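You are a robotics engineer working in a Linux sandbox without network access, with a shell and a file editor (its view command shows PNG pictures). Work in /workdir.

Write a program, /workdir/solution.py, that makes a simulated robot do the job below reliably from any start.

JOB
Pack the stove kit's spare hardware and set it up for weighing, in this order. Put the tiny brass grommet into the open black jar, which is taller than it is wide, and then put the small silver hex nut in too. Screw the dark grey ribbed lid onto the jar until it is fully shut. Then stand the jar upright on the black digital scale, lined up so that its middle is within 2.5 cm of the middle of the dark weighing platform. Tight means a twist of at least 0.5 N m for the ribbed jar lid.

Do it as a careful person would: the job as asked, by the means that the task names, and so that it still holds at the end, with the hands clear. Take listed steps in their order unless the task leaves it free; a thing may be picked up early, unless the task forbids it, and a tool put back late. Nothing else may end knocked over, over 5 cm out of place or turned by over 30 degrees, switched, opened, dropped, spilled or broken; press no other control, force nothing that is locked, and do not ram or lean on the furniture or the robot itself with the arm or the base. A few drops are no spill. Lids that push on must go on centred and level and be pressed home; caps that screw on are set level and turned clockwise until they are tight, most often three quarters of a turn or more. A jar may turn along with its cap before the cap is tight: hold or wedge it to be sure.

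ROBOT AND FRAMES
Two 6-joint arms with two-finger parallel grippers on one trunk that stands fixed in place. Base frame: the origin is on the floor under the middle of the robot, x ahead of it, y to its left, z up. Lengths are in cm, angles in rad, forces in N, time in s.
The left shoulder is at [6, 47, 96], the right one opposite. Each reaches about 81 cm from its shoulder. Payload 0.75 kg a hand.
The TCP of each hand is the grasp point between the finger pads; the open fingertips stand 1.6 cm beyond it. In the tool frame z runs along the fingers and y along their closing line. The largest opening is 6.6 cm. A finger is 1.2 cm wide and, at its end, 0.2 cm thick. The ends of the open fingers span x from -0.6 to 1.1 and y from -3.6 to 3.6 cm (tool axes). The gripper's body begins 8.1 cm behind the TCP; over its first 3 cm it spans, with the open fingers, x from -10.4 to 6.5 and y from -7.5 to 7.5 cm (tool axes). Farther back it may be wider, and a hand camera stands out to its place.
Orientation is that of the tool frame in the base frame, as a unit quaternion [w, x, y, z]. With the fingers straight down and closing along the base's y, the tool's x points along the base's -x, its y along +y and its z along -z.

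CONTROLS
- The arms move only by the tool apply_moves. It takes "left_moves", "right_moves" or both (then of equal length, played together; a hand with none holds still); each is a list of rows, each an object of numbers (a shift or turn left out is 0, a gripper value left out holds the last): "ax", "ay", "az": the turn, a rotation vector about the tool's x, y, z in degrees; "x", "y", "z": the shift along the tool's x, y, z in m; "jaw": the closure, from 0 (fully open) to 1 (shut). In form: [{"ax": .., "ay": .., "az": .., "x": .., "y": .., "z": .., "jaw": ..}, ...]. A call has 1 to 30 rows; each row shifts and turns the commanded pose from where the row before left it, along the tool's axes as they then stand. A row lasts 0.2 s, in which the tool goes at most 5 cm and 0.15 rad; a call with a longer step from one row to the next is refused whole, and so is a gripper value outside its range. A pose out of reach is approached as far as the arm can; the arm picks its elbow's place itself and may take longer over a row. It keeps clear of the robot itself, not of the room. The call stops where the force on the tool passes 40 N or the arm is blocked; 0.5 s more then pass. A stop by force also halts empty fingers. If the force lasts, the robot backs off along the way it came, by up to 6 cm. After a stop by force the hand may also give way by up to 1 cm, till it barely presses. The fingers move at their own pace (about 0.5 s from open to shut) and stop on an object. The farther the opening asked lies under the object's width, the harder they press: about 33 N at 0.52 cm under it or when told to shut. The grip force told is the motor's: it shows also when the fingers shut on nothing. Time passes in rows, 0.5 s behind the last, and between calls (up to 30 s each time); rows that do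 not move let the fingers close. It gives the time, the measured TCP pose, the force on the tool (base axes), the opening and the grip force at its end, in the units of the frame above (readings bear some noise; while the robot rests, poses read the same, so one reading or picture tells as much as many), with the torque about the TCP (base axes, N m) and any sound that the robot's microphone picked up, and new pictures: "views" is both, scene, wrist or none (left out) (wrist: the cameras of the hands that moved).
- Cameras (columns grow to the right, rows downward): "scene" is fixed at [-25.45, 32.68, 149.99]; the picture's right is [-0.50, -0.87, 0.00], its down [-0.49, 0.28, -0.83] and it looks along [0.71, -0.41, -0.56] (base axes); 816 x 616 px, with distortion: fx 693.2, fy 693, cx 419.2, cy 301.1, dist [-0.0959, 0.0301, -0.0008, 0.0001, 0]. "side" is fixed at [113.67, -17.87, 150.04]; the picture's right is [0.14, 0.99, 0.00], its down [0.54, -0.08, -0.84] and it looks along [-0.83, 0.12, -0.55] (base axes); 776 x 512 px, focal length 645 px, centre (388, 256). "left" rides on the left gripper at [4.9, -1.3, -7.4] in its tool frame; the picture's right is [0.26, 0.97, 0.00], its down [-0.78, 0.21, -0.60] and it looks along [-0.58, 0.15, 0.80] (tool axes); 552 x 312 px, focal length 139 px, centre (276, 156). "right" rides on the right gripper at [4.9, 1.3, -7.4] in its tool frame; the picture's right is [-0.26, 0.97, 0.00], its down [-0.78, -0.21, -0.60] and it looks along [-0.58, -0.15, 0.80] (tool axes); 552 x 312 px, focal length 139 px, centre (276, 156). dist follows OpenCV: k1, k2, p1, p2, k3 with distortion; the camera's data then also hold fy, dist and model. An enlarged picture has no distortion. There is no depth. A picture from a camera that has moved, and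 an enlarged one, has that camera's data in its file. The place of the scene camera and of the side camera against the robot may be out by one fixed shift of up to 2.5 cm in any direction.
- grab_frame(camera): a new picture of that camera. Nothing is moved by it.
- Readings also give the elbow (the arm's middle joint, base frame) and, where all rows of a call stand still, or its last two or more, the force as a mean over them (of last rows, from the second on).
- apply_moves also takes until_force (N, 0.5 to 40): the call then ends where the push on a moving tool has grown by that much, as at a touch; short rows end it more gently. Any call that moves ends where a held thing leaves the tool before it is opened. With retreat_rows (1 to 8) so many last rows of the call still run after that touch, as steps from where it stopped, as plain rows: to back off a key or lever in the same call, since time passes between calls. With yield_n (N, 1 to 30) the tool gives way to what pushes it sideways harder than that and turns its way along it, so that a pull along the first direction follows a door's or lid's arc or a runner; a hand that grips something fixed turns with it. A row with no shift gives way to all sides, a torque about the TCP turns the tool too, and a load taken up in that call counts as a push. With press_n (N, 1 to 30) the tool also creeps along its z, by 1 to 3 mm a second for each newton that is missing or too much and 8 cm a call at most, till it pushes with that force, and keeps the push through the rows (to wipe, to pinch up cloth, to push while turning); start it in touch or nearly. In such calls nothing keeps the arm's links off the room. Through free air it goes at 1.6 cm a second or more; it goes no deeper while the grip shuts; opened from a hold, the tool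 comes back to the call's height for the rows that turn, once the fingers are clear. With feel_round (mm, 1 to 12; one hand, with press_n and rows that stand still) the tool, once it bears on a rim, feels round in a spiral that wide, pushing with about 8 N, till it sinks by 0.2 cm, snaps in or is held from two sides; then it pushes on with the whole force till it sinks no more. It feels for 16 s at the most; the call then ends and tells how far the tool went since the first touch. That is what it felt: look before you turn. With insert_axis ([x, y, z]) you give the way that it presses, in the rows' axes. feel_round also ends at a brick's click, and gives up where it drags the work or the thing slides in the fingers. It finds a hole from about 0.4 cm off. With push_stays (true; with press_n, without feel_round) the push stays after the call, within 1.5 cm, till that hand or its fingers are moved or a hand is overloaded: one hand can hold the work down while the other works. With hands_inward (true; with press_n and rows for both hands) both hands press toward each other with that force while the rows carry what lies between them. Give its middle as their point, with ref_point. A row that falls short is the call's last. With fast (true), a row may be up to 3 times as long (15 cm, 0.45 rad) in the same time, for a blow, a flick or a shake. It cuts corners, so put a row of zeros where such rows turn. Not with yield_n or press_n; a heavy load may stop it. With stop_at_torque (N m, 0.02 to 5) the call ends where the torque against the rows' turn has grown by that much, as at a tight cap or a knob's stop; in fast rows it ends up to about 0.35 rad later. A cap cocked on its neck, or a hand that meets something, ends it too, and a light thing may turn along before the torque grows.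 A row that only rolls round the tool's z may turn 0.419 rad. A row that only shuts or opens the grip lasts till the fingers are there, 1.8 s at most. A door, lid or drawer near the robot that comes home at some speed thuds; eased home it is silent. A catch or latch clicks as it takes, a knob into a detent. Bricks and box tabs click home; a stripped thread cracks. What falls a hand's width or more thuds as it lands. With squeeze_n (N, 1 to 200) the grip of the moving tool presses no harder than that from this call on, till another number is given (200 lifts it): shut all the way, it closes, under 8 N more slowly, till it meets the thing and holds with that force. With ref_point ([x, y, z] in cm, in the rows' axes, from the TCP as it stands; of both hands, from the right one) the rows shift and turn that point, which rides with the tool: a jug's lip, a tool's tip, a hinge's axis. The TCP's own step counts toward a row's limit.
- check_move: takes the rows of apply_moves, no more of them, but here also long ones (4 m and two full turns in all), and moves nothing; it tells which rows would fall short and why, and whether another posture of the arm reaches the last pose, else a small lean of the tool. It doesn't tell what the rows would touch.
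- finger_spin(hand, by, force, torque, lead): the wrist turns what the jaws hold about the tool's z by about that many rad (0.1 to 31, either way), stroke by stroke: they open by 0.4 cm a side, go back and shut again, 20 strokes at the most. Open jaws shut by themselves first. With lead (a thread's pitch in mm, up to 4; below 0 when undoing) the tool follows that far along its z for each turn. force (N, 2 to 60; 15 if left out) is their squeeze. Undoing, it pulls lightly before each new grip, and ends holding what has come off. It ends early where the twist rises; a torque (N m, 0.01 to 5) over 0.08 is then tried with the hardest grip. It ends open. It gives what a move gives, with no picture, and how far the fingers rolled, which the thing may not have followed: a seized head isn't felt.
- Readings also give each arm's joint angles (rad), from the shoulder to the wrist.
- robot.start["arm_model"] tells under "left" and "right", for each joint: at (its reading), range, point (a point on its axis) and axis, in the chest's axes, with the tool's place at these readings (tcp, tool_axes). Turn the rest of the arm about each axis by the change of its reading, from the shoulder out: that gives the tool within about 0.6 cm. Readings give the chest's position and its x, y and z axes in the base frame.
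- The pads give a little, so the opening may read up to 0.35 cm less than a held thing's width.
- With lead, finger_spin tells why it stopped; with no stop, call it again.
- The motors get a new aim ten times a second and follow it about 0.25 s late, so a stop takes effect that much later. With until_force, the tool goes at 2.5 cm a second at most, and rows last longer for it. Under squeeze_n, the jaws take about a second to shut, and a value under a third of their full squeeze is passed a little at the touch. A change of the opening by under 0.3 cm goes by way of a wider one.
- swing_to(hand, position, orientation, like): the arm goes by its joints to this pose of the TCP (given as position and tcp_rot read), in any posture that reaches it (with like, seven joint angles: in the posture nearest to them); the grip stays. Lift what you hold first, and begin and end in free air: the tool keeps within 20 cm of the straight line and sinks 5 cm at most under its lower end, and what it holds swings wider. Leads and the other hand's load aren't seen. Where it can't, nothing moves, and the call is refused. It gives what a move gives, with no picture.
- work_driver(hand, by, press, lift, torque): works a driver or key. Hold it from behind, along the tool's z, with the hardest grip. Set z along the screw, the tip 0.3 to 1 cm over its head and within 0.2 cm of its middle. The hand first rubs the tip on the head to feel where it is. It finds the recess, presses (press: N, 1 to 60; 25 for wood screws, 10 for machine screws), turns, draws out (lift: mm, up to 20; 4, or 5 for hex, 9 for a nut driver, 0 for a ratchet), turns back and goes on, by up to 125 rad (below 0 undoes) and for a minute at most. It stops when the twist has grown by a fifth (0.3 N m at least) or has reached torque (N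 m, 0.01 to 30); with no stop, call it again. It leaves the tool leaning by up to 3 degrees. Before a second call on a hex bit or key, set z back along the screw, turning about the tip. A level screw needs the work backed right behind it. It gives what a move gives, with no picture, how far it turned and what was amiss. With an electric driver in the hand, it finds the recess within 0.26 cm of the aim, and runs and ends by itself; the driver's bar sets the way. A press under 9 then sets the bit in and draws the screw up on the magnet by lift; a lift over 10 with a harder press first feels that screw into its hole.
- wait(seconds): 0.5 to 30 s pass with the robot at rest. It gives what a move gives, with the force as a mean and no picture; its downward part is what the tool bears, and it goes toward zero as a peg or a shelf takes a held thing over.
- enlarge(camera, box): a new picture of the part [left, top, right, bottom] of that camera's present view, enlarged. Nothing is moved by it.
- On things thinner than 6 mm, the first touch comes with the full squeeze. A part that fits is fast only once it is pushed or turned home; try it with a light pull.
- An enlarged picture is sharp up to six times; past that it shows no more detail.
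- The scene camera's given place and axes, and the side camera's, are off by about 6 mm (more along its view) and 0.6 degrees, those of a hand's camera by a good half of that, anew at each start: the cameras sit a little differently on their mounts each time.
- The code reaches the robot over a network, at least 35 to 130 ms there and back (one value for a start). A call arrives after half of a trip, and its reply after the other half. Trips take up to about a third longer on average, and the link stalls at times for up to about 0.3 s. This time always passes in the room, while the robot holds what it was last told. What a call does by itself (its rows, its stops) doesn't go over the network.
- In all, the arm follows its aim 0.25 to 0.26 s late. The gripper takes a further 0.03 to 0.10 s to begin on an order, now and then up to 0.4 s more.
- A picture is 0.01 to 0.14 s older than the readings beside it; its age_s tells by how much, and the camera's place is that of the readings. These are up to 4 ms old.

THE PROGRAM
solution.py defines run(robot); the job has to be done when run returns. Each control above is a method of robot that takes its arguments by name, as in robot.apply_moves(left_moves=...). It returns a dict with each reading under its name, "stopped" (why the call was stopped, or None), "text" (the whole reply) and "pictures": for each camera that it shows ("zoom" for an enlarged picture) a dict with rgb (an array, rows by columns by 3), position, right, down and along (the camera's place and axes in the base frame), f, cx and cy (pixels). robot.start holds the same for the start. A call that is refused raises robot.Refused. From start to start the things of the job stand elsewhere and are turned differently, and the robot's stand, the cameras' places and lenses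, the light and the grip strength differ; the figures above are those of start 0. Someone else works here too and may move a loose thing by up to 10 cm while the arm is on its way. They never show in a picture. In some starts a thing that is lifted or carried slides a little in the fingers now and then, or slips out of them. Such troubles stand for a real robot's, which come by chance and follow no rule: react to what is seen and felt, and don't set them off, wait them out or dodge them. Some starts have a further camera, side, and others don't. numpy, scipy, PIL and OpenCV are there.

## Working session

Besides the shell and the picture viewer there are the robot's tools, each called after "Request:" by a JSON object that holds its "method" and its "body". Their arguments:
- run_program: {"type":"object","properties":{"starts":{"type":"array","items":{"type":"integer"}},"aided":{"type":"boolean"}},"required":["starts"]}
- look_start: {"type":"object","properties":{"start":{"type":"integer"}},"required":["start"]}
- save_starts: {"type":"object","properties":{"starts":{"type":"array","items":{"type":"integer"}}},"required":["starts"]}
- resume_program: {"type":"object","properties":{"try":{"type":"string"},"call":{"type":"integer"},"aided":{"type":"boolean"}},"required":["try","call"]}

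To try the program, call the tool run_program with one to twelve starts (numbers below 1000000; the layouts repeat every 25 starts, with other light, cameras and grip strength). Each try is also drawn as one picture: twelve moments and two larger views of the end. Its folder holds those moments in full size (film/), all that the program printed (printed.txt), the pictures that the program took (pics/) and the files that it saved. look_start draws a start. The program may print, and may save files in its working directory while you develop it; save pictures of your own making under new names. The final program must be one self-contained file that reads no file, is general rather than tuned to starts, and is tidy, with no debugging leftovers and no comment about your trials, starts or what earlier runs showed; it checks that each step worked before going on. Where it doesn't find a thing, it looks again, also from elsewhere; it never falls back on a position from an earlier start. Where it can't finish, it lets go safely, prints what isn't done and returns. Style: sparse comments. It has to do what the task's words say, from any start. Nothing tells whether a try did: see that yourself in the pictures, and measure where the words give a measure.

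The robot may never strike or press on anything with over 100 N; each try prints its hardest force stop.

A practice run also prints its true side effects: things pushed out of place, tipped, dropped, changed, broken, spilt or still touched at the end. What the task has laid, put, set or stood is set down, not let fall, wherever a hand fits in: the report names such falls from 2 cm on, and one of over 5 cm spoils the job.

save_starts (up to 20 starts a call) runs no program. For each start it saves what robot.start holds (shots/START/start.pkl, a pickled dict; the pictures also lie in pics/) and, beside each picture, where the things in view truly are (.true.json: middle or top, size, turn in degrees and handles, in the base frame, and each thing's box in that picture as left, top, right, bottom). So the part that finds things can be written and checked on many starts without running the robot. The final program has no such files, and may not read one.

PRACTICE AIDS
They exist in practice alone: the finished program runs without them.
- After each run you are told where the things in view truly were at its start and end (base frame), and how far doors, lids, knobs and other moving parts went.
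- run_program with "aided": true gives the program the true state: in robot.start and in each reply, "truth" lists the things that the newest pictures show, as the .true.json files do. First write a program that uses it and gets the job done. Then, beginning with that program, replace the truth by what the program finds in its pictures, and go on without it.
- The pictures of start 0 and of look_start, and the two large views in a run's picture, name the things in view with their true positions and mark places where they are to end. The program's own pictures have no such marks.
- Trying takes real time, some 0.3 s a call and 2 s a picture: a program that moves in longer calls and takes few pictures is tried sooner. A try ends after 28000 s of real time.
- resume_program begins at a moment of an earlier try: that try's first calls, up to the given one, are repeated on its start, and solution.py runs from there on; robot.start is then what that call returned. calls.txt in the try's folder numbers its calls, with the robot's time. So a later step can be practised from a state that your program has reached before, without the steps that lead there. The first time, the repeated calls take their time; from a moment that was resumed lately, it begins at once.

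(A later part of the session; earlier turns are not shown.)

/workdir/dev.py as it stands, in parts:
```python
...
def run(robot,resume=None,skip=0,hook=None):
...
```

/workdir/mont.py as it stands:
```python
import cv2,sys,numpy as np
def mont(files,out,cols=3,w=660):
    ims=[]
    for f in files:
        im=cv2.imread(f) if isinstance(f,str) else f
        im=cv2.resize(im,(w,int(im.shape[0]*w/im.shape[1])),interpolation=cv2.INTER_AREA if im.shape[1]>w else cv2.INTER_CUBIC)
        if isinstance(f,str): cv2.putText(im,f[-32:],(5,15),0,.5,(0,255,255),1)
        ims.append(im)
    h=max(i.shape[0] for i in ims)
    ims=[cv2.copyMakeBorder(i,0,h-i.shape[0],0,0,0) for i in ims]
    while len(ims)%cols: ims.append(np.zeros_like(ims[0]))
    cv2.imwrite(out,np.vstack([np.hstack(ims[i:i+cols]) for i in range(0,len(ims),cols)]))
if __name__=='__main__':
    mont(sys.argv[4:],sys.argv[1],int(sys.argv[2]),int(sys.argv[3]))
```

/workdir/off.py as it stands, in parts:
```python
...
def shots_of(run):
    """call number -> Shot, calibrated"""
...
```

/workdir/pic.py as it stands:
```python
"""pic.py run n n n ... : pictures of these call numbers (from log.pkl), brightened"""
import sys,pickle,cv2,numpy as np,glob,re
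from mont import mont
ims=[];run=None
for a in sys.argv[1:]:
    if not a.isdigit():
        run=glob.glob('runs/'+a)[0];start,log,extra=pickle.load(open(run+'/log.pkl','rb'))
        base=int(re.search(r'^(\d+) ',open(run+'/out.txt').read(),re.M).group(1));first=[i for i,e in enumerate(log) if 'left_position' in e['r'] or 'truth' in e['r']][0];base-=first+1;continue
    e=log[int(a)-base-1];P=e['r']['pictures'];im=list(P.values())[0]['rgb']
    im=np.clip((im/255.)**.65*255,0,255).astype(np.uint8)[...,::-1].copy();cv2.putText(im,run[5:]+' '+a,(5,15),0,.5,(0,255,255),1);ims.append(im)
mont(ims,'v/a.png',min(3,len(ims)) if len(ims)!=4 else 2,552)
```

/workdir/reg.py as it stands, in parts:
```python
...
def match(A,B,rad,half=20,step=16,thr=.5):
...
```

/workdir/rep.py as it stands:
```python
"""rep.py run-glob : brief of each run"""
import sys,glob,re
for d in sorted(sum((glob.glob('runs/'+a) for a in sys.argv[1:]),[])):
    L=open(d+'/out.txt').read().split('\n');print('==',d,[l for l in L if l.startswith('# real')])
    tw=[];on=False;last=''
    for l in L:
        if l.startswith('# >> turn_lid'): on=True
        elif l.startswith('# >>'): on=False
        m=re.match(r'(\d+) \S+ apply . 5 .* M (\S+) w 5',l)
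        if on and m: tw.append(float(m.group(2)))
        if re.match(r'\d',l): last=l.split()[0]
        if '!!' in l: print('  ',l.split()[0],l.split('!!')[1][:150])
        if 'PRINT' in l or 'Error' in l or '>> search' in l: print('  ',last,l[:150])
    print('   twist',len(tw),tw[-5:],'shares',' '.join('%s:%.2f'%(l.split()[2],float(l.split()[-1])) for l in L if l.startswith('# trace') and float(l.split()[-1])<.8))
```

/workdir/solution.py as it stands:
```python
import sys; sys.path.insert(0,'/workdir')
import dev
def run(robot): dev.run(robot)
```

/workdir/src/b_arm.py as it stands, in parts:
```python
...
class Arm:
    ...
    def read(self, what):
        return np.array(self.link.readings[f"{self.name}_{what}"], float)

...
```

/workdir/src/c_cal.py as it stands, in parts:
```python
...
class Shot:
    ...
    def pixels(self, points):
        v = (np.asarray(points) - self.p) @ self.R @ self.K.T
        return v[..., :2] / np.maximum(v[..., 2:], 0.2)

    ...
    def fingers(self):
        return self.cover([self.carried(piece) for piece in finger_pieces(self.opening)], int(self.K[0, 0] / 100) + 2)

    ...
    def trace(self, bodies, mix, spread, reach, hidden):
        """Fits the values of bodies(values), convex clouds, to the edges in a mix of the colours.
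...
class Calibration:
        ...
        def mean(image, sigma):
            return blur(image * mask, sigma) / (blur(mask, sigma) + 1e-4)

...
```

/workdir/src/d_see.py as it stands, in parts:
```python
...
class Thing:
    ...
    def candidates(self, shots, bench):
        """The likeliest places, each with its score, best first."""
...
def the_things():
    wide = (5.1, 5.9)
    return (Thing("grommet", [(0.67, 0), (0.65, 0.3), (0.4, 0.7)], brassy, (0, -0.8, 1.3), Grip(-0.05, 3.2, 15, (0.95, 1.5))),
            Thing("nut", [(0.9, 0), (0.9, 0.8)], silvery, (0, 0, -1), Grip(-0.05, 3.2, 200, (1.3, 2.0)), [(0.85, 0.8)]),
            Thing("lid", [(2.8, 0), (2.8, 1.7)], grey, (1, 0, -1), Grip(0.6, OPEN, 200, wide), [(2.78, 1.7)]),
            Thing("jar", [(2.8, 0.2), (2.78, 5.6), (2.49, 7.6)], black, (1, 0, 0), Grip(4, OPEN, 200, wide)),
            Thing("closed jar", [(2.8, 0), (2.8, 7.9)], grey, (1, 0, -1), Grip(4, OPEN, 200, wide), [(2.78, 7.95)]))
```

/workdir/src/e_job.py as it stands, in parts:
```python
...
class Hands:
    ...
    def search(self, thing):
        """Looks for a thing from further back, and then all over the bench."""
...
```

Request:
{"method": "run_program", "body": {"starts": [5,9,6,4,3,20], "aided": true}}

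```text
start 5: the program ran to its end; ended at 384 s after 264 calls; force stops 0; side effects: none; picture: runs/016_start5/film.png
truly, at the start (base frame, cm): brass grommet middle [31.3, 22.3, 86.4], turned -20.0 degrees; black parts jar middle [39.1, 15.5, 89.8], turned 169.0 degrees; nut middle [35.7, 4.6, 86.4], turned -164.0 degrees; scale platform top [62.2, 14.0, 87.8], turned -90.0 degrees; ribbed jar lid middle [43.0, 3.0, 86.8], turned -90.0 degrees; teaspoon middle [50.5, -15.0, 86.7], turned -87.0 degrees; scale power button middle [54.2, 18.3, 87.6], slid to -0.0 (shut 0.0, open 0.2); scale tare button middle [54.2, 9.7, 87.6], slid to -0.0 (shut 0.0, open 0.2); shallow black cup middle [52.8, 31.6, 87.1], turned -90.0 degrees; enamel mug middle [60.0, -12.0, 90.0], turned -120.0 degrees; black digital scale middle [60.0, 14.0, 86.9], turned -90.0 degrees; aluminium pot middle [61.1, 31.3, 89.1], turned -90.0 degrees; white bottle cap middle [64.0, 0.5, 86.7], turned -90.0 degrees; sponge middle [54.0, -31.5, 87.6]; aluminium heat sheet middle [59.4, 38.0, 86.1], turned -90.0 degrees
truly, at the end (base frame, cm): brass grommet middle [61.9, 14.4, 88.6], turned -12.0 degrees; black parts jar middle [62.2, 14.2, 91.6], turned 178.0 degrees; nut middle [62.4, 13.5, 89.0], turned -150.0 degrees; scale platform top [62.2, 14.0, 87.8], turned -90.0 degrees; sponge middle [54.0, -31.5, 87.6]; shallow black cup middle [52.8, 31.6, 87.1], turned -90.0 degrees; teaspoon middle [50.5, -15.0, 86.7], turned -87.0 degrees; scale power button middle [54.2, 18.3, 87.6], slid to -0.0 (shut 0.0, open 0.2); aluminium heat sheet middle [59.4, 38.0, 86.1], turned -90.0 degrees; aluminium pot middle [61.1, 31.3, 89.1], turned -90.0 degrees; small mesh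 pot stand middle [63.9, 41.8, 88.0], turned -62.0 degrees; scale tare button middle [54.2, 9.7, 87.6], slid to -0.0 (shut 0.0, open 0.2); ribbed jar lid middle [62.2, 14.2, 94.9], turned 18.0 degrees
truly, parts that move: scale power button slides from 0 (shut) to 2 (open) mm: -0 at the start, -0 to -0 on the way, -0 at the end; scale tare button slides from 0 (shut) to 2 (open) mm: -0 at the start, -0 to -0 on the way, -0 at the end; thermometer power button slides from 0 (shut) to 2 (open) mm: -0 at the start, -0 to -0 on the way, -0 at the end; thermometer unit button slides from 0 (shut) to 2 (open) mm: -0 at the start, -0 to -0 on the way, -0 at the end; kit bin lid turns from 0 (shut) to 110 (open) degrees: -0 at the start, -0 to -0 on the way, -0 at the end
The job is done.

start 9: the program ran to its end; ended at 570 s after 493 calls; force stops 0; side effects: none; picture: runs/016_start9/film.png
truly, at the start (base frame, cm): brass grommet middle [32.5, 13.2, 86.4], turned 161.0 degrees; black parts jar middle [33.1, -2.9, 89.8], turned 35.0 degrees; nut middle [40.1, -10.2, 86.4], turned 139.0 degrees; scale platform top [62.2, -6.0, 87.8], turned -90.0 degrees; ribbed jar lid middle [43.0, -17.0, 86.8], turned -90.0 degrees; shallow black cup middle [52.8, 11.6, 87.1], turned -90.0 degrees; scale tare button middle [54.2, -10.3, 87.6], slid to -0.0 (shut 0.0, open 0.2); scale power button middle [54.2, -1.7, 87.6], slid to -0.0 (shut 0.0, open 0.2); teaspoon middle [50.5, -35.0, 86.7], turned -87.0 degrees; aluminium pot middle [61.1, 11.3, 89.1], turned -90.0 degrees; enamel mug middle [60.0, -32.0, 90.0], turned -120.0 degrees; aluminium heat sheet middle [59.4, 17.9, 86.1], turned -90.0 degrees; black digital scale middle [60.0, -6.0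, 86.9], turned -90.0 degrees; white bottle cap middle [64.0, -19.5, 86.7], turned -90.0 degrees
truly, at the end (base frame, cm): brass grommet middle [33.6, -4.6, 86.9], turned -5.0 degrees; black parts jar middle [33.3, -3.5, 89.8], turned 27.0 degrees; nut middle [33.3, -2.2, 86.8], turned -91.0 degrees; scale platform top [62.2, -6.0, 87.8], turned -90.0 degrees; teaspoon middle [50.5, -35.0, 86.7], turned -87.0 degrees; ribbed jar lid middle [33.3, -3.5, 93.1], turned 20.0 degrees; sponge middle [54.0, -51.5, 87.6]; enamel mug middle [60.0, -32.0, 90.0], turned -120.0 degrees; square mesh trivet middle [59.5, 44.5, 86.1], turned -82.0 degrees; shallow black cup middle [52.8, 11.6, 87.1], turned -90.0 degrees; scale tare button middle [54.2, -10.3, 87.6], slid to -0.0 (shut 0.0, open 0.2); lighter trigger middle [51.7, 64.0, 88.1], slid to -0.0 (shut 0.0, open 0.3); aluminium heat sheet middle [59.4, 17.9, 86.1], turned -90.0 degrees; steel tea infuser middle [65.0, -43.5, 91.2], turned -90.0 degrees
truly, parts that move: scale tare button slides from 0 (shut) to 2 (open) mm: -0 at the start, -0 to -0 on the way, -0 at the end; scale power button slides from 0 (shut) to 2 (open) mm: -0 at the start, -0 to -0 on the way, -0 at the end; lighter trigger slides from 0 (shut) to 3 (open) mm: -0 at the start, -0 to -0 on the way, -0 at the end; thermometer unit button slides from 0 (shut) to 2 (open) mm: -0 at the start, -0 to -0 on the way, -0 at the end; thermometer power button slides from 0 (shut) to 2 (open) mm: -0 at the start, -0 to -0 on the way, -0 at the end
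Trouble: the closed jar isn't where it was.
Trouble: the closed jar isn't where it was.
Trouble: the closed jar isn't where it was.
Trouble: the closed jar isn't where it was.
Trouble: the closed jar isn't where it was.
Trouble: the closed jar isn't where it was.
Trouble: the closed jar isn't where it was.
Trouble: the closed jar isn't where it was.
Not done: standing the jar on the scale.

start 6: the program ran to its end; ended at 428 s after 286 calls; force stops 0; side effects: none; picture: runs/016_start6/film.png
truly, at the start (base frame, cm): brass grommet middle [34.1, 15.8, 86.4], turned -106.0 degrees; black parts jar middle [48.9, 13.7, 89.8], turned -95.0 degrees; nut middle [36.8, 7.3, 86.4], turned 165.0 degrees; scale platform top [67.2, 14.0, 87.8], turned -90.0 degrees; shallow black cup middle [57.8, 31.6, 87.1], turned -90.0 degrees; scale power button middle [59.2, 18.3, 87.6], slid to -0.0 (shut 0.0, open 0.2); ribbed jar lid middle [48.0, 3.0, 86.8], turned -90.0 degrees; scale tare button middle [59.2, 9.7, 87.6], slid to -0.0 (shut 0.0, open 0.2); aluminium pot middle [66.1, 31.3, 89.1], turned -90.0 degrees; aluminium heat sheet middle [64.4, 38.0, 86.1], turned -90.0 degrees; black digital scale middle [65.0, 14.0, 86.9], turned -90.0 degrees; sponge middle [59.0, -31.5, 87.6]
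truly, at the end (base frame, cm): brass grommet middle [67.0, 14.5, 88.6], turned -103.0 degrees; black parts jar middle [67.4, 14.1, 91.6], turned -91.0 degrees; nut middle [67.9, 14.0, 89.0], turned -175.0 degrees; scale platform top [67.2, 14.0, 87.8], turned -90.0 degrees; sponge middle [59.0, -31.5, 87.6]; shallow black cup middle [57.8, 31.6, 87.1], turned -90.0 degrees; teaspoon middle [55.5, -15.0, 86.7], turned -87.0 degrees; scale power button middle [59.2, 18.3, 87.6], slid to -0.0 (shut 0.0, open 0.2); aluminium heat sheet middle [64.4, 38.0, 86.1], turned -90.0 degrees
truly, parts that move: scale power button slides from 0 (shut) to 2 (open) mm: -0 at the start, -0 to -0 on the way, -0 at the end; scale tare button slides from 0 (shut) to 2 (open) mm: -0 at the start, -0 to -0 on the way, -0 at the end; thermometer power button slides from 0 (shut) to 2 (open) mm: -0 at the start, -0 to -0 on the way, -0 at the end; thermometer unit button slides from 0 (shut) to 2 (open) mm: -0 at the start, -0 to -0 on the way, -0 at the end; kit bin lid turns from 0 (shut) to 110 (open) degrees: -0 at the start, -0 to -0 on the way, -0 at the end
The job is done.

start 4: the program ran to its end; ended at 380 s after 251 calls; force stops 0; side effects: none; picture: runs/016_start4/film.png
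truly, at the start (base frame, cm): brass grommet middle [33.3, 20.8, 86.4], turned -69.0 degrees; black parts jar middle [31.0, 14.6, 89.8], turned -125.0 degrees; nut middle [29.9, 8.3, 86.4], turned -58.0 degrees; scale platform top [62.2, 14.0, 87.8], turned -90.0 degrees; shallow black cup middle [52.8, 31.6, 87.1], turned -90.0 degrees; scale power button middle [54.2, 18.3, 87.6], slid to -0.0 (shut 0.0, open 0.2); ribbed jar lid middle [43.0, 3.0, 86.8], turned -90.0 degrees; scale tare button middle [54.2, 9.7, 87.6], slid to -0.0 (shut 0.0, open 0.2); aluminium pot middle [61.1, 31.3, 89.1], turned -90.0 degrees; aluminium heat sheet middle [59.4, 38.0, 86.1], turned -90.0 degrees; black digital scale middle [60.0, 14.0, 86.9], turned -90.0 degrees; sponge middle [54.0, -31.5, 87.6]; small mesh pot stand middle [63.9, 41.8, 88.0], turned -62.0 degrees; thermometer probe middle [75.6, 27.2, 98.1], turned -90.0 degrees
truly, at the end (base frame, cm): brass grommet middle [62.0, 14.4, 88.7], turned -43.0 degrees; black parts jar middle [62.2, 14.1, 91.6], turned -106.0 degrees; nut middle [62.8, 13.1, 88.6], turned 22.0 degrees; scale platform top [62.2, 14.0, 87.8], turned -90.0 degrees; shallow black cup middle [52.8, 31.6, 87.1], turned -90.0 degrees; sponge middle [54.0, -31.5, 87.6]; teaspoon middle [50.5, -15.0, 86.7], turned -87.0 degrees; scale power button middle [54.2, 18.3, 87.6], slid to -0.0 (shut 0.0, open 0.2); aluminium heat sheet middle [59.4, 38.0, 86.1], turned -90.0 degrees; aluminium pot middle [61.1, 31.3, 89.1], turned -90.0 degrees; small mesh pot stand middle [63.9, 41.8, 88.0], turned -62.0 degrees; scale tare button middle [54.2, 9.7, 87.6], slid to -0.0 (shut 0.0, open 0.2)
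truly, parts that move: scale power button slides from 0 (shut) to 2 (open) mm: -0 at the start, -0 to -0 on the way, -0 at the end; scale tare button slides from 0 (shut) to 2 (open) mm: -0 at the start, -0 to -0 on the way, -0 at the end; thermometer power button slides from 0 (shut) to 2 (open) mm: -0 at the start, -0 to -0 on the way, -0 at the end; thermometer unit button slides from 0 (shut) to 2 (open) mm: -0 at the start, -0 to -0 on the way, -0 at the end; kit bin lid turns from 0 (shut) to 110 (open) degrees: -0 at the start, -0 to -0 on the way, -0 at the end
The job is done.

start 3: the program ran to its end; ended at 572 s after 531 calls; force stops 0; side effects: none; picture: runs/016_start3/film.png
truly, at the start (base frame, cm): brass grommet middle [27.4, 13.7, 86.4], turned 102.0 degrees; black parts jar middle [32.3, 1.6, 89.8], turned -88.0 degrees; nut middle [33.5, 8.1, 86.4], turned 148.0 degrees; scale platform top [62.2, 9.0, 87.8], turned -90.0 degrees; ribbed jar lid middle [43.0, -2.0, 86.8], turned -90.0 degrees; shallow black cup middle [52.8, 26.6, 87.1], turned -90.0 degrees; scale power button middle [54.2, 13.3, 87.6], slid to -0.0 (shut 0.0, open 0.2); teaspoon middle [50.5, -20.0, 86.7], turned -87.0 degrees; scale tare button middle [54.2, 4.7, 87.6], slid to -0.0 (shut 0.0, open 0.2); enamel mug middle [60.0, -17.0, 90.0], turned -120.0 degrees; aluminium pot middle [61.1, 26.3, 89.1], turned -90.0 degrees; aluminium heat sheet middle [59.4, 32.9, 86.1], turned -90.0 degrees; black digital scale middle [60.0, 9.0, 86.9], turned -90.0 degrees; white bottle cap middle [64.0, -4.5, 86.7], turned -90.0 degrees
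truly, at the end (base frame, cm): brass grommet middle [28.2, -0.9, 86.8], turned 96.0 degrees; black parts jar middle [27.8, -0.8, 89.8], turned -93.0 degrees; nut middle [27.0, -0.8, 87.2], turned 97.0 degrees; scale platform top [62.2, 9.0, 87.8], turned -90.0 degrees; sponge middle [54.0, -36.5, 87.6]; teaspoon middle [50.5, -20.0, 86.7], turned -87.0 degrees; shallow black cup middle [52.8, 26.6, 87.1], turned -90.0 degrees; ribbed jar lid middle [27.8, -0.8, 93.4], turned -76.0 degrees; aluminium heat sheet middle [59.4, 32.9, 86.1], turned -90.0 degrees; aluminium pot middle [61.1, 26.3, 89.1], turned -90.0 degrees; scale power button middle [54.2, 13.3, 87.6], slid to -0.0 (shut 0.0, open 0.2); enamel mug middle [60.0, -17.0, 90.0], turned -120.0 degrees; steel tea infuser middle [65.0, -28.5, 91.2], turned -90.0 degrees; small mesh pot stand middle [63.9, 36.8, 88.0], turned -62.0 degrees
truly, parts that move: scale power button slides from 0 (shut) to 2 (open) mm: -0 at the start, -0 to -0 on the way, -0 at the end; scale tare button slides from 0 (shut) to 2 (open) mm: -0 at the start, -0 to -0 on the way, -0 at the end; thermometer power button slides from 0 (shut) to 2 (open) mm: -0 at the start, -0 to -0 on the way, -0 at the end; thermometer unit button slides from 0 (shut) to 2 (open) mm: -0 at the start, -0 to -0 on the way, -0 at the end
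Trouble: the left arm can't reach [ 22.3  11.  102.4].
Trouble: the left arm can't reach [ 22.3  11.  102.4].
Trouble: the left arm can't reach [ 22.4  11.  102.4].
Trouble: the left arm can't reach [ 22.4  11.  102.4].
Trouble: the closed jar isn't where it was.
Trouble: the left arm can't reach [ 22.4  11.  102.4].
Trouble: the left arm can't reach [ 22.4  11.  102.4].
Trouble: the left arm can't reach [ 22.3  11.  102.4].
Not done: screwing the lid tight; standing the jar on the scale.

start 20: the program ran to its end; ended at 634 s after 568 calls; force stops 0; side effects: none; picture: runs/016_start20/film.png
truly, at the start (base frame, cm): brass grommet middle [45.3, 26.1, 86.4], turned 170.0 degrees; black parts jar middle [44.7, 7.5, 89.8], turned -148.0 degrees; nut middle [33.7, -1.9, 86.4], turned -142.0 degrees; scale platform top [62.2, 9.0, 87.8], turned -90.0 degrees; ribbed jar lid middle [43.0, -2.0, 86.8], turned -90.0 degrees; scale power button middle [54.2, 13.3, 87.6], slid to -0.0 (shut 0.0, open 0.2); shallow black cup middle [52.8, 26.6, 87.1], turned -90.0 degrees; scale tare button middle [54.2, 4.7, 87.6], slid to -0.0 (shut 0.0, open 0.2); teaspoon middle [50.5, -20.0, 86.7], turned -87.0 degrees; aluminium pot middle [61.1, 26.3, 89.1], turned -90.0 degrees; black digital scale middle [60.0, 9.0, 86.9], turned -90.0 degrees; enamel mug middle [60.0, -17.0, 90.0], turned -120.0 degrees; aluminium heat sheet middle [59.4, 32.9, 86.1], turned -90.0 degrees; white bottle cap middle [64.0, -4.5, 86.7], turned -90.0 degrees
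truly, at the end (base frame, cm): brass grommet middle [41.8, 10.7, 86.8], turned 140.0 degrees; black parts jar middle [41.6, 11.1, 89.8], turned -159.0 degrees; nut middle [41.4, 12.3, 86.8], turned -144.0 degrees; scale platform top [62.2, 9.0, 87.8], turned -90.0 degrees; ribbed jar lid middle [41.6, 11.1, 93.1], turned 7.0 degrees; sponge middle [54.0, -36.5, 87.6]; shallow black cup middle [52.8, 26.6, 87.1], turned -90.0 degrees; teaspoon middle [50.5, -20.0, 86.7], turned -87.0 degrees; aluminium heat sheet middle [59.4, 32.9, 86.1], turned -90.0 degrees; aluminium pot middle [61.1, 26.3, 89.1], turned -90.0 degrees; scale power button middle [54.2, 13.3, 87.6], slid to -0.0 (shut 0.0, open 0.2); small mesh pot stand middle [63.9, 36.8, 88.0], turned -62.0 degrees
truly, parts that move: scale power button slides from 0 (shut) to 2 (open) mm: -0 at the start, -0 to -0 on the way, -0 at the end; scale tare button slides from 0 (shut) to 2 (open) mm: -0 at the start, -0 to -0 on the way, -0 at the end; thermometer power button slides from 0 (shut) to 2 (open) mm: -0 at the start, -0 to -0 on the way, -0 at the end; thermometer unit button slides from 0 (shut) to 2 (open) mm: -0 at the start, -0 to -0 on the way, -0 at the end
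Trouble: the closed jar isn't where it was.
Trouble: the closed jar isn't where it was.
Trouble: the closed jar isn't where it was.
Trouble: the closed jar isn't where it was.
Trouble: the closed jar isn't where it was.
Trouble: the closed jar isn't where it was.
Trouble: the closed jar isn't where it was.
Trouble: the closed jar isn't where it was.
Trouble: the closed jar isn't where it was.
Not done: standing the jar on the scale.
```

```bash
cd /workdir && python3 rep.py '016*' | grep -v ">> search" | cut -c1-260 | awk '!s[$0]++' | head -70; for s in 9 3 20; do grep -n "CHECKPOINT\|>> weigh\|>> tighten" runs/016_start$s/out.txt | head -8; grep -A1 "cand closed" runs/016_start$s/out.txt | grep -v '^--' | head -14 | cut -c1-120; done
```

```text
== runs/016_start20 ['# real 991.851']
   208 # PRINT Trouble: the closed jar isn't where it was.
   349 # PRINT Trouble: the closed jar isn't where it was.
   380 # PRINT Trouble: the closed jar isn't where it was.
   411 # PRINT Trouble: the closed jar isn't where it was.
   442 # PRINT Trouble: the closed jar isn't where it was.
   473 # PRINT Trouble: the closed jar isn't where it was.
   504 # PRINT Trouble: the closed jar isn't where it was.
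   535 # PRINT Trouble: the closed jar isn't where it was.
   566 # PRINT Trouble: the closed jar isn't where it was.
   568 # PRINT Not done: standing the jar on the scale.
   twist 30 [0.07, 0.15, 0.52, 0.79, 0.46] shares 113:0.79 160:0.56 161:0.31 164:0.58 167:0.47 168:0.36 169:0.22 172:0.72 175:0.64 176:0.28 179:0.60 182:0.43 183:0.34 184:0.21 187:0.65 190:0.62 191:0.30 194:0.52 197:0.40 198:0.24 199:0.21 202:0.69 205:0.57 206
== runs/016_start3 ['# real 869.488']
   199 # PRINT Trouble: the left arm can't reach [ 22.3  11.  102.4].
   241 # PRINT Trouble: the left arm can't reach [ 22.3  11.  102.4].
   307 # PRINT Trouble: the left arm can't reach [ 22.4  11.  102.4].
   349 # PRINT Trouble: the left arm can't reach [ 22.4  11.  102.4].
   430 # PRINT Trouble: the closed jar isn't where it was.
   487 # PRINT Trouble: the left arm can't reach [ 22.4  11.  102.4].
   520 # PRINT Trouble: the left arm can't reach [ 22.4  11.  102.4].
   529 # PRINT Trouble: the left arm can't reach [ 22.3  11.  102.4].
   531 # PRINT Not done: screwing the lid tight; standing the jar on the scale.
   twist 0 [] shares 170:0.53 173:0.53 176:0.60 177:0.20 178:0.16 181:0.21 182:0.21 183:0.29 186:0.22 187:0.25 188:0.21 191:0.67 194:0.73 203:0.52 206:0.57 209:0.64 210:0.26 211:0.39 214:0.21 215:0.23 216:0.29 219:0.22 220:0.21 221:0.20 224:0.71 227:0.54 230:0
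== runs/016_start4 ['# real 646.284']
   251 # PRINT The job is done.
   twist 30 [0.12, 0.23, 0.49, 0.8, 1.06] shares 147:0.73 156:0.69 229:0.73 235:0.64 248:0.66
== runs/016_start5 ['# real 636.469']
   264 # PRINT The job is done.
   twist 30 [0.03, 0.21, 0.55, 0.77, 0.87] shares 158:0.79 167:0.68 242:0.76 247:0.52 261:0.58
== runs/016_start6 ['# real 715.179']
   286 # PRINT The job is done.
   twist 30 [0.01, 0.15, 0.37, 0.67, 0.89] shares 99:0.79 119:0.76 143:0.80 177:0.68 248:0.47 254:0.61 255:0.27 261:0.76 268:0.52 283:0.57
== runs/016_start9 ['# real 892.402']
   257 # PRINT Trouble: the closed jar isn't where it was.
   290 # PRINT Trouble: the closed jar isn't where it was.
   324 # PRINT Trouble: the closed jar isn't where it was.
   356 # PRINT Trouble: the closed jar isn't where it was.
   390 # PRINT Trouble: the closed jar isn't where it was.
   423 # PRINT Trouble: the closed jar isn't where it was.
   457 # PRINT Trouble: the closed jar isn't where it was.
   491 # PRINT Trouble: the closed jar isn't where it was.
   493 # PRINT Not done: standing the jar on the scale.
   twist 30 [0.06, 0.27, 0.61, 0.84, 0.48] shares 157:0.67 231:0.41 232:0.30 233:0.00 236:0.78 239:0.47 240:0.29 243:0.72 246:0.47 247:0.27 250:0.77 253:0.42 254:0.32 255:0.00 264:0.29 265:0.39 266:0.00 269:0.78 272:0.49 273:0.32 276:0.76 279:0.35 280:0.36 283
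65:# CHECKPOINT 1 call 44 time 63.3
133:# CHECKPOINT 2 call 77 time 126.1
203:# CHECKPOINT 3 call 111 time 165.6
268:# CHECKPOINT 4 call 145 time 203.1
269:# >> tighten
411:# CHECKPOINT 5 call 224 time 325.7
412:# >> weigh
475:# >> weigh
# cand closed jar [33.2 -3. ] 0.87 [43.4 38.2] 0.42
# trace 148 [0.102 0.252] 0.931
# cand closed jar [33.  -3.8] 0.85 [45.8 -8.2] 0.60
# trace 231 [ 0.23  -0.135] 0.412
# cand closed jar [33.2 -3.8] 0.85 [ 50.6 -24.6] 0.50
# trace 236 [0.123 0.233] 0.778
# cand closed jar [33. -4.] 0.86 [46.  -8.4] 0.59
# trace 239 [ 0.136 -0.003] 0.471
# cand closed jar [33.4 -3.8] 0.85 [ 50.6 -24.6] 0.49
# trace 243 [-0.101  0.241] 0.725
# cand closed jar [33. -4.] 0.85 [46.  -8.2] 0.59
# trace 246 [ 0.157 -0.04 ] 0.474
# cand closed jar [33.2 -3.8] 0.85 [ 50.6 -24.6] 0.48
# trace 250 [0.158 0.247] 0.768
65:# CHECKPOINT 1 call 44 time 65.9
134:# CHECKPOINT 2 call 77 time 131.1
204:# CHECKPOINT 3 call 112 time 173.1
313:# CHECKPOINT 4 call 167 time 246.1
314:# >> tighten
371:# >> tighten
444:# >> tighten
554:# >> tighten
# cand closed jar [27.8 -1.4] 0.87 [43.8  6.2] 0.32
# trace 170 [ 0.209 -0.011] 0.526
# cand closed jar [27.8 -1.6] 0.83 [ 67.8 -28. ] 0.49
# trace 173 [0.287 0.369] 0.533
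# cand closed jar [28.2 -1.4] 0.84 [ 48.  -35.4] 0.61
# trace 176 [-0.471  0.317] 0.598
# cand closed jar [ 52.2 -33.8] 0.60 [ 59.  -18.6] 0.43
# trace 181 [-0.379  0.023] 0.214
# cand closed jar [58.2  0.2] 0.43 [65.  10.8] 0.43
# trace 186 [-0.291 -0.449] 0.224
# cand closed jar [28.4 -1.4] 0.86 [55.6  5.8] 0.47
# trace 191 [-0.393  0.062] 0.668
# cand closed jar [27.8 -1.4] 0.87 [43.8  6.2] 0.33
# trace 194 [0.162 0.057] 0.734
65:# CHECKPOINT 1 call 44 time 64.8
130:# CHECKPOINT 2 call 74 time 124.1
195:# CHECKPOINT 3 call 105 time 157.6
299:# CHECKPOINT 4 call 157 time 220.3
300:# >> tighten
387:# >> tighten
578:# CHECKPOINT 5 call 318 time 401.8
579:# >> weigh
# cand closed jar [41.  10.8] 0.87 [54.6  9.2] 0.57
# trace 160 [0.123 0.137] 0.562
# cand closed jar [41.  11.2] 0.87 [56.4  9.6] 0.42
# trace 164 [ 0.318 -0.245] 0.579
# cand closed jar [65.6 36.6] 0.60 [65.2 25.6] 0.41
# trace 167 [ 0.322 -0.246] 0.466
# cand closed jar [41. 11.] 0.87 [66.4 33.4] 0.68
# trace 172 [0.177 0.003] 0.718
# cand closed jar [41.  10.8] 0.87 [54.8  9.2] 0.57
# trace 175 [0.13  0.224] 0.637
# cand closed jar [41.  11.2] 0.87 [56.4  9.6] 0.42
# trace 179 [ 0.299 -0.312] 0.597
# cand closed jar [65.4 36.8] 0.61 [65.  25.8] 0.43
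# trace 182 [ 0.247 -0.39 ] 0.433
```

```bash
cd /workdir && python3 pic.py 016_start9 231 236 016_start3 170 176 016_start20 160 164 016_start6 248 016_start5 247 016_start4 235
```

```text
(no output)
```

View /workdir/v/a.png

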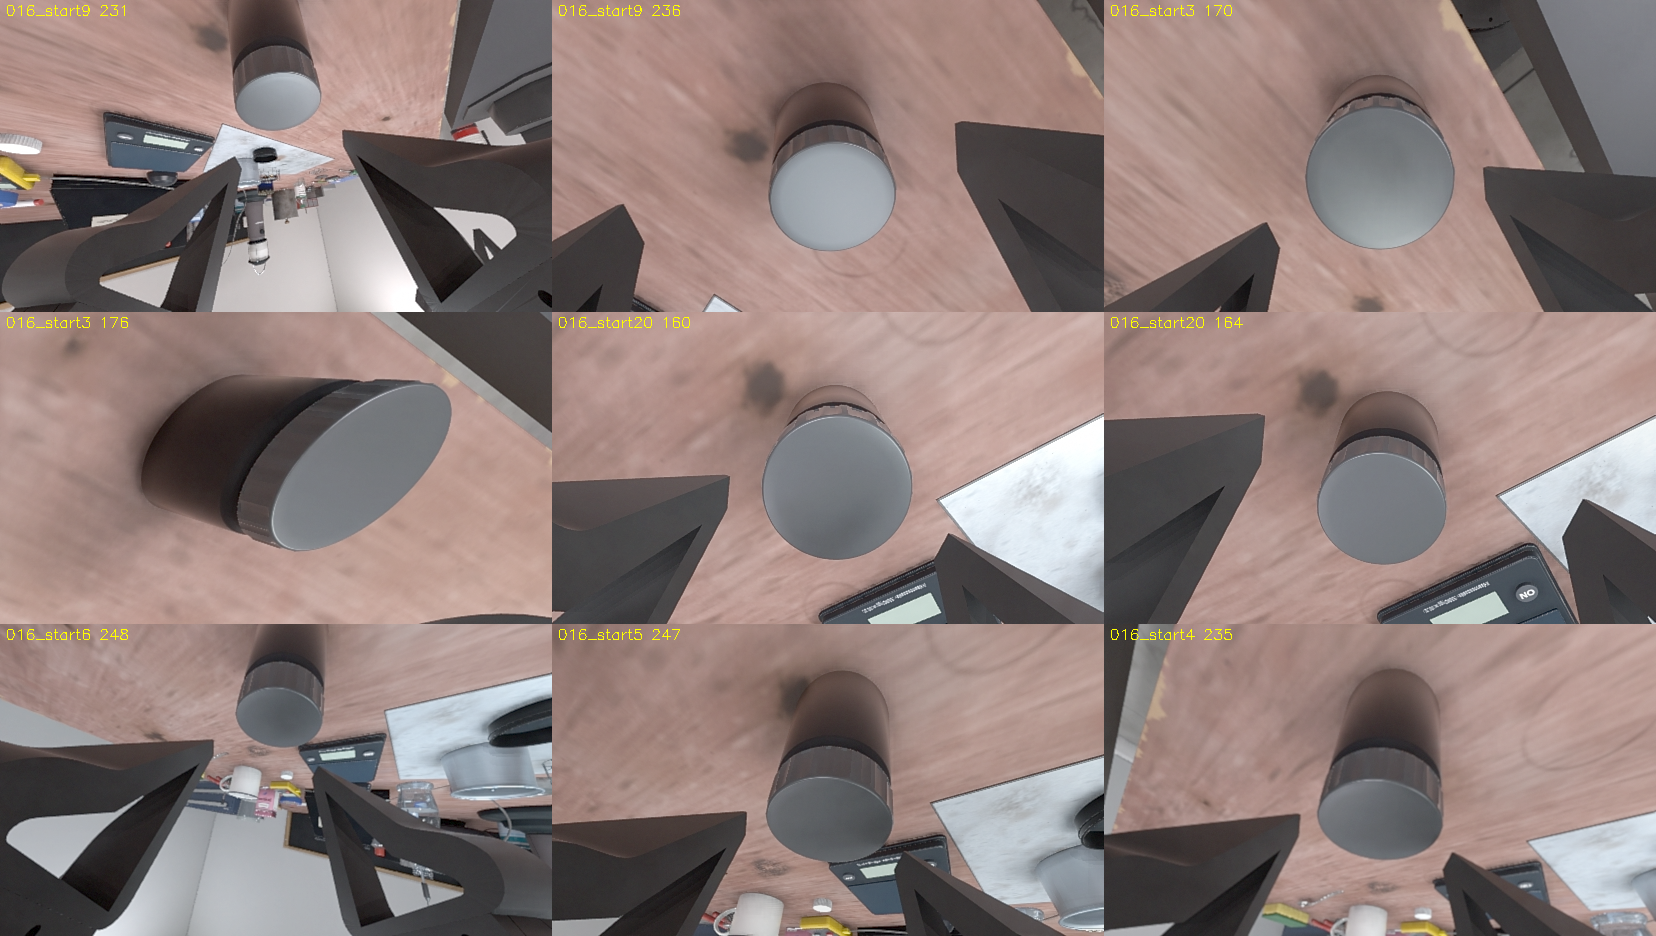

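```bash
cd /workdir && cat > t_meas.py <<'E'
from off import *
import sys
from multiprocessing import Pool
def one(run):
    job,S=shots_of(run)
    T={t.name:t for t in the_things()}
    L=open('runs/'+run+'/out.txt').read().split('\n');out=[];last={};truth=None;ctx=''
    for i,l in enumerate(L):
        if ' truth ' in l: truth=l
        if l.startswith('# >> '): ctx=l.split()[2]
        m=re.match(r'# trace (\d+) \[\s*(\S+)\s+(\S+)\s*\] (\S+)',l)
        if not m or ctx in('jar_on_scale',): continue
        n=int(m.group(1));s=S[n]
        if not s.zoom: continue
        # which thing
        name=None
        for k in range(i-1,i-8,-1):
            mm=re.match(r'# cand (closed jar|\w+) ',L[k]) or re.match(r'# >> confirm \w+ (closed jar|\w+)',L[k])
            if mm: name=mm.group(1);break
        if name not in('lid','closed jar'): continue
        t=T[name]
        tm=re.search(r"' lid', \[(.*?)\]",truth)
        c=np.array(eval(tm.group(1))) if tm else np.array([0,0,0.])
        # centre of zoom -> guess
        full=S[max(k for k in S if k<n and not S[k].zoom)]
        cands=t.candidates([full],job.bench)
        p=min((p for p,_ in cands),key=lambda p:np.linalg.norm(s.pixels(t.cloud+p).mean(0)-[276,156]))
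        if ctx=='confirm': p=np.r_[c[:2],job.bench]
        res=[]
        for cloud,mix in ((t.traced,(1,0,-1)),(t.cloud,(1,0,-.4)),(t.cloud,(1,0,-.6))):
            v,share=s.trace(lambda v:[cloud+p+v],mix,[1,1,.3],.5,s.fingers());res.append('%s %.2f'%((p+v-np.r_[c[:2],job.bench]) if gap(p,c)<2 else '',share))
        view=np.degrees(np.arctan2(gap(s.p,p),s.p[2]-job.bench-t.height))
        out.append('%s %s %d %-7s %s view %2.0f old %s | %s'%('T' if gap(p,c)<2 else 'F',run[4:],n,ctx,name[:3],view,m.group(4),' | '.join(res)))
    return out[:22]
if __name__=='__main__':
    for o in Pool(6).map(one,[r[5:] for r in sorted(glob.glob('runs/016*'))]): print('\n'.join(o))
E
python3 t_meas.py > /tmp/m.txt; grep ^T /tmp/m.txt | cut -c3-; grep ^F /tmp/m.txt | awk '{print $10,$12,$14,$16}' | tr '\n' ';'
```

```text
start20 128 pick    lid view 25 old 0.946 | [-0.01  0.27  0.1 ] 0.95 | [0.02 0.24 0.04] 1.00 | [0.02 0.24 0.04] 0.99
start20 135 confirm lid view 39 old 0.87 | [-0.03  0.3   0.08] 0.87 | [0.03 0.24 0.  ] 1.00 | [0.03 0.24 0.  ] 1.00
start20 160 tighten clo view 22 old 0.562 | [-0.11  0.32  0.29] 0.96 | [-0.09  0.31  0.29] 0.93 | [-0.09  0.31  0.29] 0.90
start20 164 search  clo view 29 old 0.579 | [-0.06  0.4   0.32] 0.89 | [-0.02  0.36  0.27] 0.93 | [-0.02  0.36  0.27] 0.89
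start20 172 search  clo view 22 old 0.718 | [-0.04  0.44  0.36] 0.94 | [-0.02  0.39  0.32] 0.87 | [-0.02  0.39  0.31] 0.85
start20 175 search  clo view 21 old 0.637 | [-0.13  0.33  0.29] 0.97 | [-0.11  0.32  0.28] 0.94 | [-0.11  0.32  0.28] 0.90
start20 179 search  clo view 29 old 0.597 | [-0.11  0.37  0.38] 0.90 | [-0.05  0.31  0.3 ] 0.93 | [-0.05  0.31  0.3 ] 0.91
start20 187 search  clo view 22 old 0.653 | [-0.    0.41  0.38] 0.93 | [0.03 0.37 0.32] 0.87 | [0.03 0.37 0.31] 0.86
start20 190 search  clo view 20 old 0.624 | [-0.14  0.33  0.34] 0.97 | [-0.12  0.32  0.35] 0.94 | [-0.12  0.32  0.34] 0.90
start20 194 search  clo view 29 old 0.515 | [-0.14  0.32  0.37] 0.87 | [-0.07  0.26  0.29] 0.93 | [-0.07  0.26  0.29] 0.89
start3 138 pick    lid view 21 old 0.964 | [ 0.11 -0.83 -0.01] 0.96 | [ 0.12 -0.81 -0.05] 0.97 | [ 0.13 -0.81 -0.06] 0.97
start3 143 confirm lid view 32 old 0.91 | [ 0.05 -0.75 -0.03] 0.91 | [ 0.08 -0.72 -0.08] 0.98 | [ 0.08 -0.72 -0.09] 0.97
start3 170 tighten clo view 22 old 0.526 | [ 0.1  -0.64  0.3 ] 0.92 | [ 0.12 -0.62  0.32] 0.87 | [ 0.12 -0.62  0.31] 0.82
start3 173 search  clo view 30 old 0.533 | [ 0.14 -0.66  0.36] 0.81 | [ 0.18 -0.59  0.33] 0.84 | [ 0.19 -0.59  0.31] 0.78
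start3 176 search  clo view 49 old 0.598 | [ 0.01 -0.65  0.28] 0.66 | [-0.03 -0.49  0.19] 0.87 | [-0.03 -0.49  0.19] 0.83
start3 191 search  clo view 18 old 0.668 | [ 0.2  -0.63  0.32] 0.98 | [ 0.2  -0.63  0.36] 0.75 | [ 0.2  -0.63  0.36] 0.70
start3 194 search  clo view 22 old 0.734 | [ 0.09 -0.57  0.23] 0.92 | [ 0.11 -0.54  0.25] 0.85 | [ 0.11 -0.54  0.24] 0.80
start3 203 tighten clo view 21 old 0.52 | [ 0.09 -0.58  0.32] 0.93 | [ 0.11 -0.55  0.32] 0.87 | [ 0.11 -0.55  0.31] 0.82
start3 206 search  clo view 29 old 0.572 | [ 0.1  -0.63  0.32] 0.82 | [ 0.14 -0.56  0.3 ] 0.85 | [ 0.14 -0.56  0.28] 0.79
start3 209 search  clo view 49 old 0.638 | [ 0.08 -0.8   0.21] 0.65 | [ 0.05 -0.65  0.12] 0.89 | [ 0.05 -0.64  0.12] 0.83
start4 117 pick    lid view 22 old 0.963 | [ 0.42 -0.31  0.02] 0.96 | [ 0.43 -0.32 -0.02] 0.99 | [ 0.43 -0.32 -0.03] 0.97
start4 123 confirm lid view 30 old 0.941 | [ 0.3  -0.33 -0.02] 0.94 | [ 0.34 -0.36 -0.08] 0.99 | [ 0.34 -0.36 -0.08] 0.98
start4 147 tighten clo view 23 old 0.73 | [ 0.45 -0.28  0.28] 0.94 | [ 0.46 -0.29  0.3 ] 0.90 | [ 0.46 -0.29  0.3 ] 0.85
start4 229 pick    clo view 43 old 0.729 | [ 0.47 -0.22  0.03] 0.74 | [ 0.59 -0.35 -0.05] 0.80 | [ 0.58 -0.33 -0.04] 0.73
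start4 235 confirm clo view 51 old 0.642 | [ 0.43 -0.26  0.06] 0.68 | [ 0.55 -0.39  0.03] 0.83 | [ 0.55 -0.39  0.03] 0.77
start5 114 pick    lid view 19 old 0.971 | [-0.09 -0.24 -0.02] 0.97 | [-0.08 -0.26 -0.06] 1.00 | [-0.08 -0.26 -0.07] 0.99
start5 118 confirm lid view 29 old 0.947 | [-0.14 -0.29 -0.  ] 0.95 | [-0.11 -0.31 -0.06] 0.99 | [-0.11 -0.31 -0.06] 0.98
start5 158 tighten clo view 22 old 0.788 | [-0.02 -0.22  0.24] 0.96 | [-0.01 -0.22  0.26] 0.84 | [-0.01 -0.23  0.25] 0.81
start5 247 confirm clo view 50 old 0.524 | [ 0.02 -0.23  0.02] 0.54 | [ 0.17 -0.34 -0.04] 0.62 | [ 0.15 -0.34 -0.03] 0.58
start6 136 pick    lid view 24 old 0.934 | [ 0.08 -0.08  0.08] 0.93 | [ 0.11 -0.09  0.02] 1.00 | [ 0.11 -0.09  0.02] 0.99
start6 143 confirm lid view 38 old 0.798 | [ 0.09 -0.07 -0.  ] 0.80 | [ 0.14 -0.08 -0.06] 1.00 | [ 0.15 -0.08 -0.07] 1.00
start6 168 tighten clo view 21 old 0.802 | [0.14 0.   0.2 ] 0.96 | [ 0.15 -0.    0.22] 0.83 | [ 0.15 -0.    0.21] 0.79
start6 248 pick    clo view 51 old 0.47 | [ 0.23  0.18 -0.15] 0.72 | [ 0.28  0.12 -0.15] 0.65 | [ 0.29  0.12 -0.15] 0.67
start6 251 search  clo view 29 old 0.927 | [ 0.18  0.02 -0.07] 0.93 | [ 0.31 -0.09 -0.23] 0.81 | [ 0.27 -0.06 -0.18] 0.76
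start6 258 search  clo view 30 old 0.909 | [ 0.2   0.11 -0.07] 0.91 | [ 0.31  0.02 -0.21] 0.81 | [ 0.29  0.03 -0.19] 0.78
start6 268 confirm clo view 61 old 0.515 | [ 0.22  0.25 -0.11] 0.60 | [ 0.33  0.13 -0.13] 0.69 | [ 0.33  0.13 -0.13] 0.67
start9 115 pick    lid view 16 old 0.975 | [0.16 0.18 0.09] 0.97 | [0.17 0.19 0.06] 0.97 | [0.17 0.19 0.06] 0.97
start9 119 confirm lid view 26 old 0.939 | [0.27 0.07 0.06] 0.94 | [0.29 0.08 0.02] 0.99 | [0.29 0.08 0.01] 0.99
start9 148 tighten clo view 22 old 0.931 | [0.28 0.04 0.11] 0.93 | [0.29 0.05 0.15] 0.85 | [0.3  0.05 0.13] 0.79
start9 231 pick    clo view 52 old 0.412 | [ 0.3   0.03 -0.31] 0.84 | [ 0.24 -0.02 -0.23] 0.82 | [ 0.24 -0.02 -0.24] 0.85
start9 233 pick    clo view 52 old 0.0 | [ 0.29  0.04 -0.32] 0.83 | [ 0.26  0.   -0.25] 0.87 | [ 0.26  0.   -0.25] 0.86
start9 236 search  clo view 30 old 0.778 | [ 0.13  0.07 -0.24] 0.88 | [ 0.19  0.17 -0.32] 0.83 | [ 0.17  0.12 -0.26] 0.77
start9 239 search  clo view 51 old 0.471 | [ 0.33 -0.01 -0.39] 0.81 | [ 0.26 -0.07 -0.3 ] 0.87 | [ 0.26 -0.07 -0.3 ] 0.82
start9 243 search  clo view 31 old 0.725 | [ 0.11  0.08 -0.24] 0.86 | [ 0.17  0.18 -0.31] 0.83 | [ 0.17  0.16 -0.31] 0.76
start9 246 search  clo view 51 old 0.474 | [ 0.36 -0.04 -0.39] 0.80 | [ 0.33 -0.09 -0.32] 0.86 | [ 0.31 -0.1  -0.32] 0.80
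start9 250 search  clo view 31 old 0.768 | [ 0.15  0.08 -0.21] 0.85 | [ 0.23  0.17 -0.29] 0.84 | [ 0.19  0.12 -0.23] 0.75
start9 253 search  clo view 51 old 0.418 | [ 0.32 -0.   -0.38] 0.84 | [ 0.25 -0.07 -0.29] 0.86 | [ 0.25 -0.06 -0.3 ] 0.82
start9 255 search  clo view 51 old 0.0 | [ 0.33  0.   -0.39] 0.86 | [ 0.27 -0.05 -0.31] 0.85 | [ 0.28 -0.05 -0.32] 0.81
start9 258 search  clo view 30 old 0.864 | [ 0.12  0.07 -0.12] 0.88 | [ 0.19  0.18 -0.21] 0.83 | [ 0.19  0.16 -0.21] 0.77
start9 264 pick    clo view 54 old 0.29 | [ 0.32 -0.02 -0.42] 0.78 | [ 0.24 -0.11 -0.32] 0.88 | [ 0.25 -0.1  -0.32] 0.82
start9 266 pick    clo view 54 old 0.0 | [ 0.32 -0.03 -0.43] 0.84 | [ 0.25 -0.11 -0.33] 0.86 | [ 0.26 -0.1  -0.34] 0.82
start9 269 search  clo view 30 old 0.778 | [ 0.09  0.05 -0.23] 0.87 | [ 0.16  0.15 -0.31] 0.82 | [ 0.15  0.13 -0.3 ] 0.77
start9 272 search  clo view 51 old 0.487 | [ 0.28  0.02 -0.42] 0.82 | [ 0.2  -0.06 -0.33] 0.85 | [ 0.21 -0.05 -0.33] 0.80
| | | ;| | | ;| | | ;| | | ;| | | ;| | | ;| | | ;| | | ;| | | ;| | | ;| | | ;| | | ;| | | ;| | | ;| | | ;| | | ;| | | ;| | | ;| | | ;| | | ;| | | ;| | | ;| | | ;| | | ;| | | ;| | | ;| | | ;| | | ;| | | ;| | | ;| | | ;| | | ;| | | ;
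```

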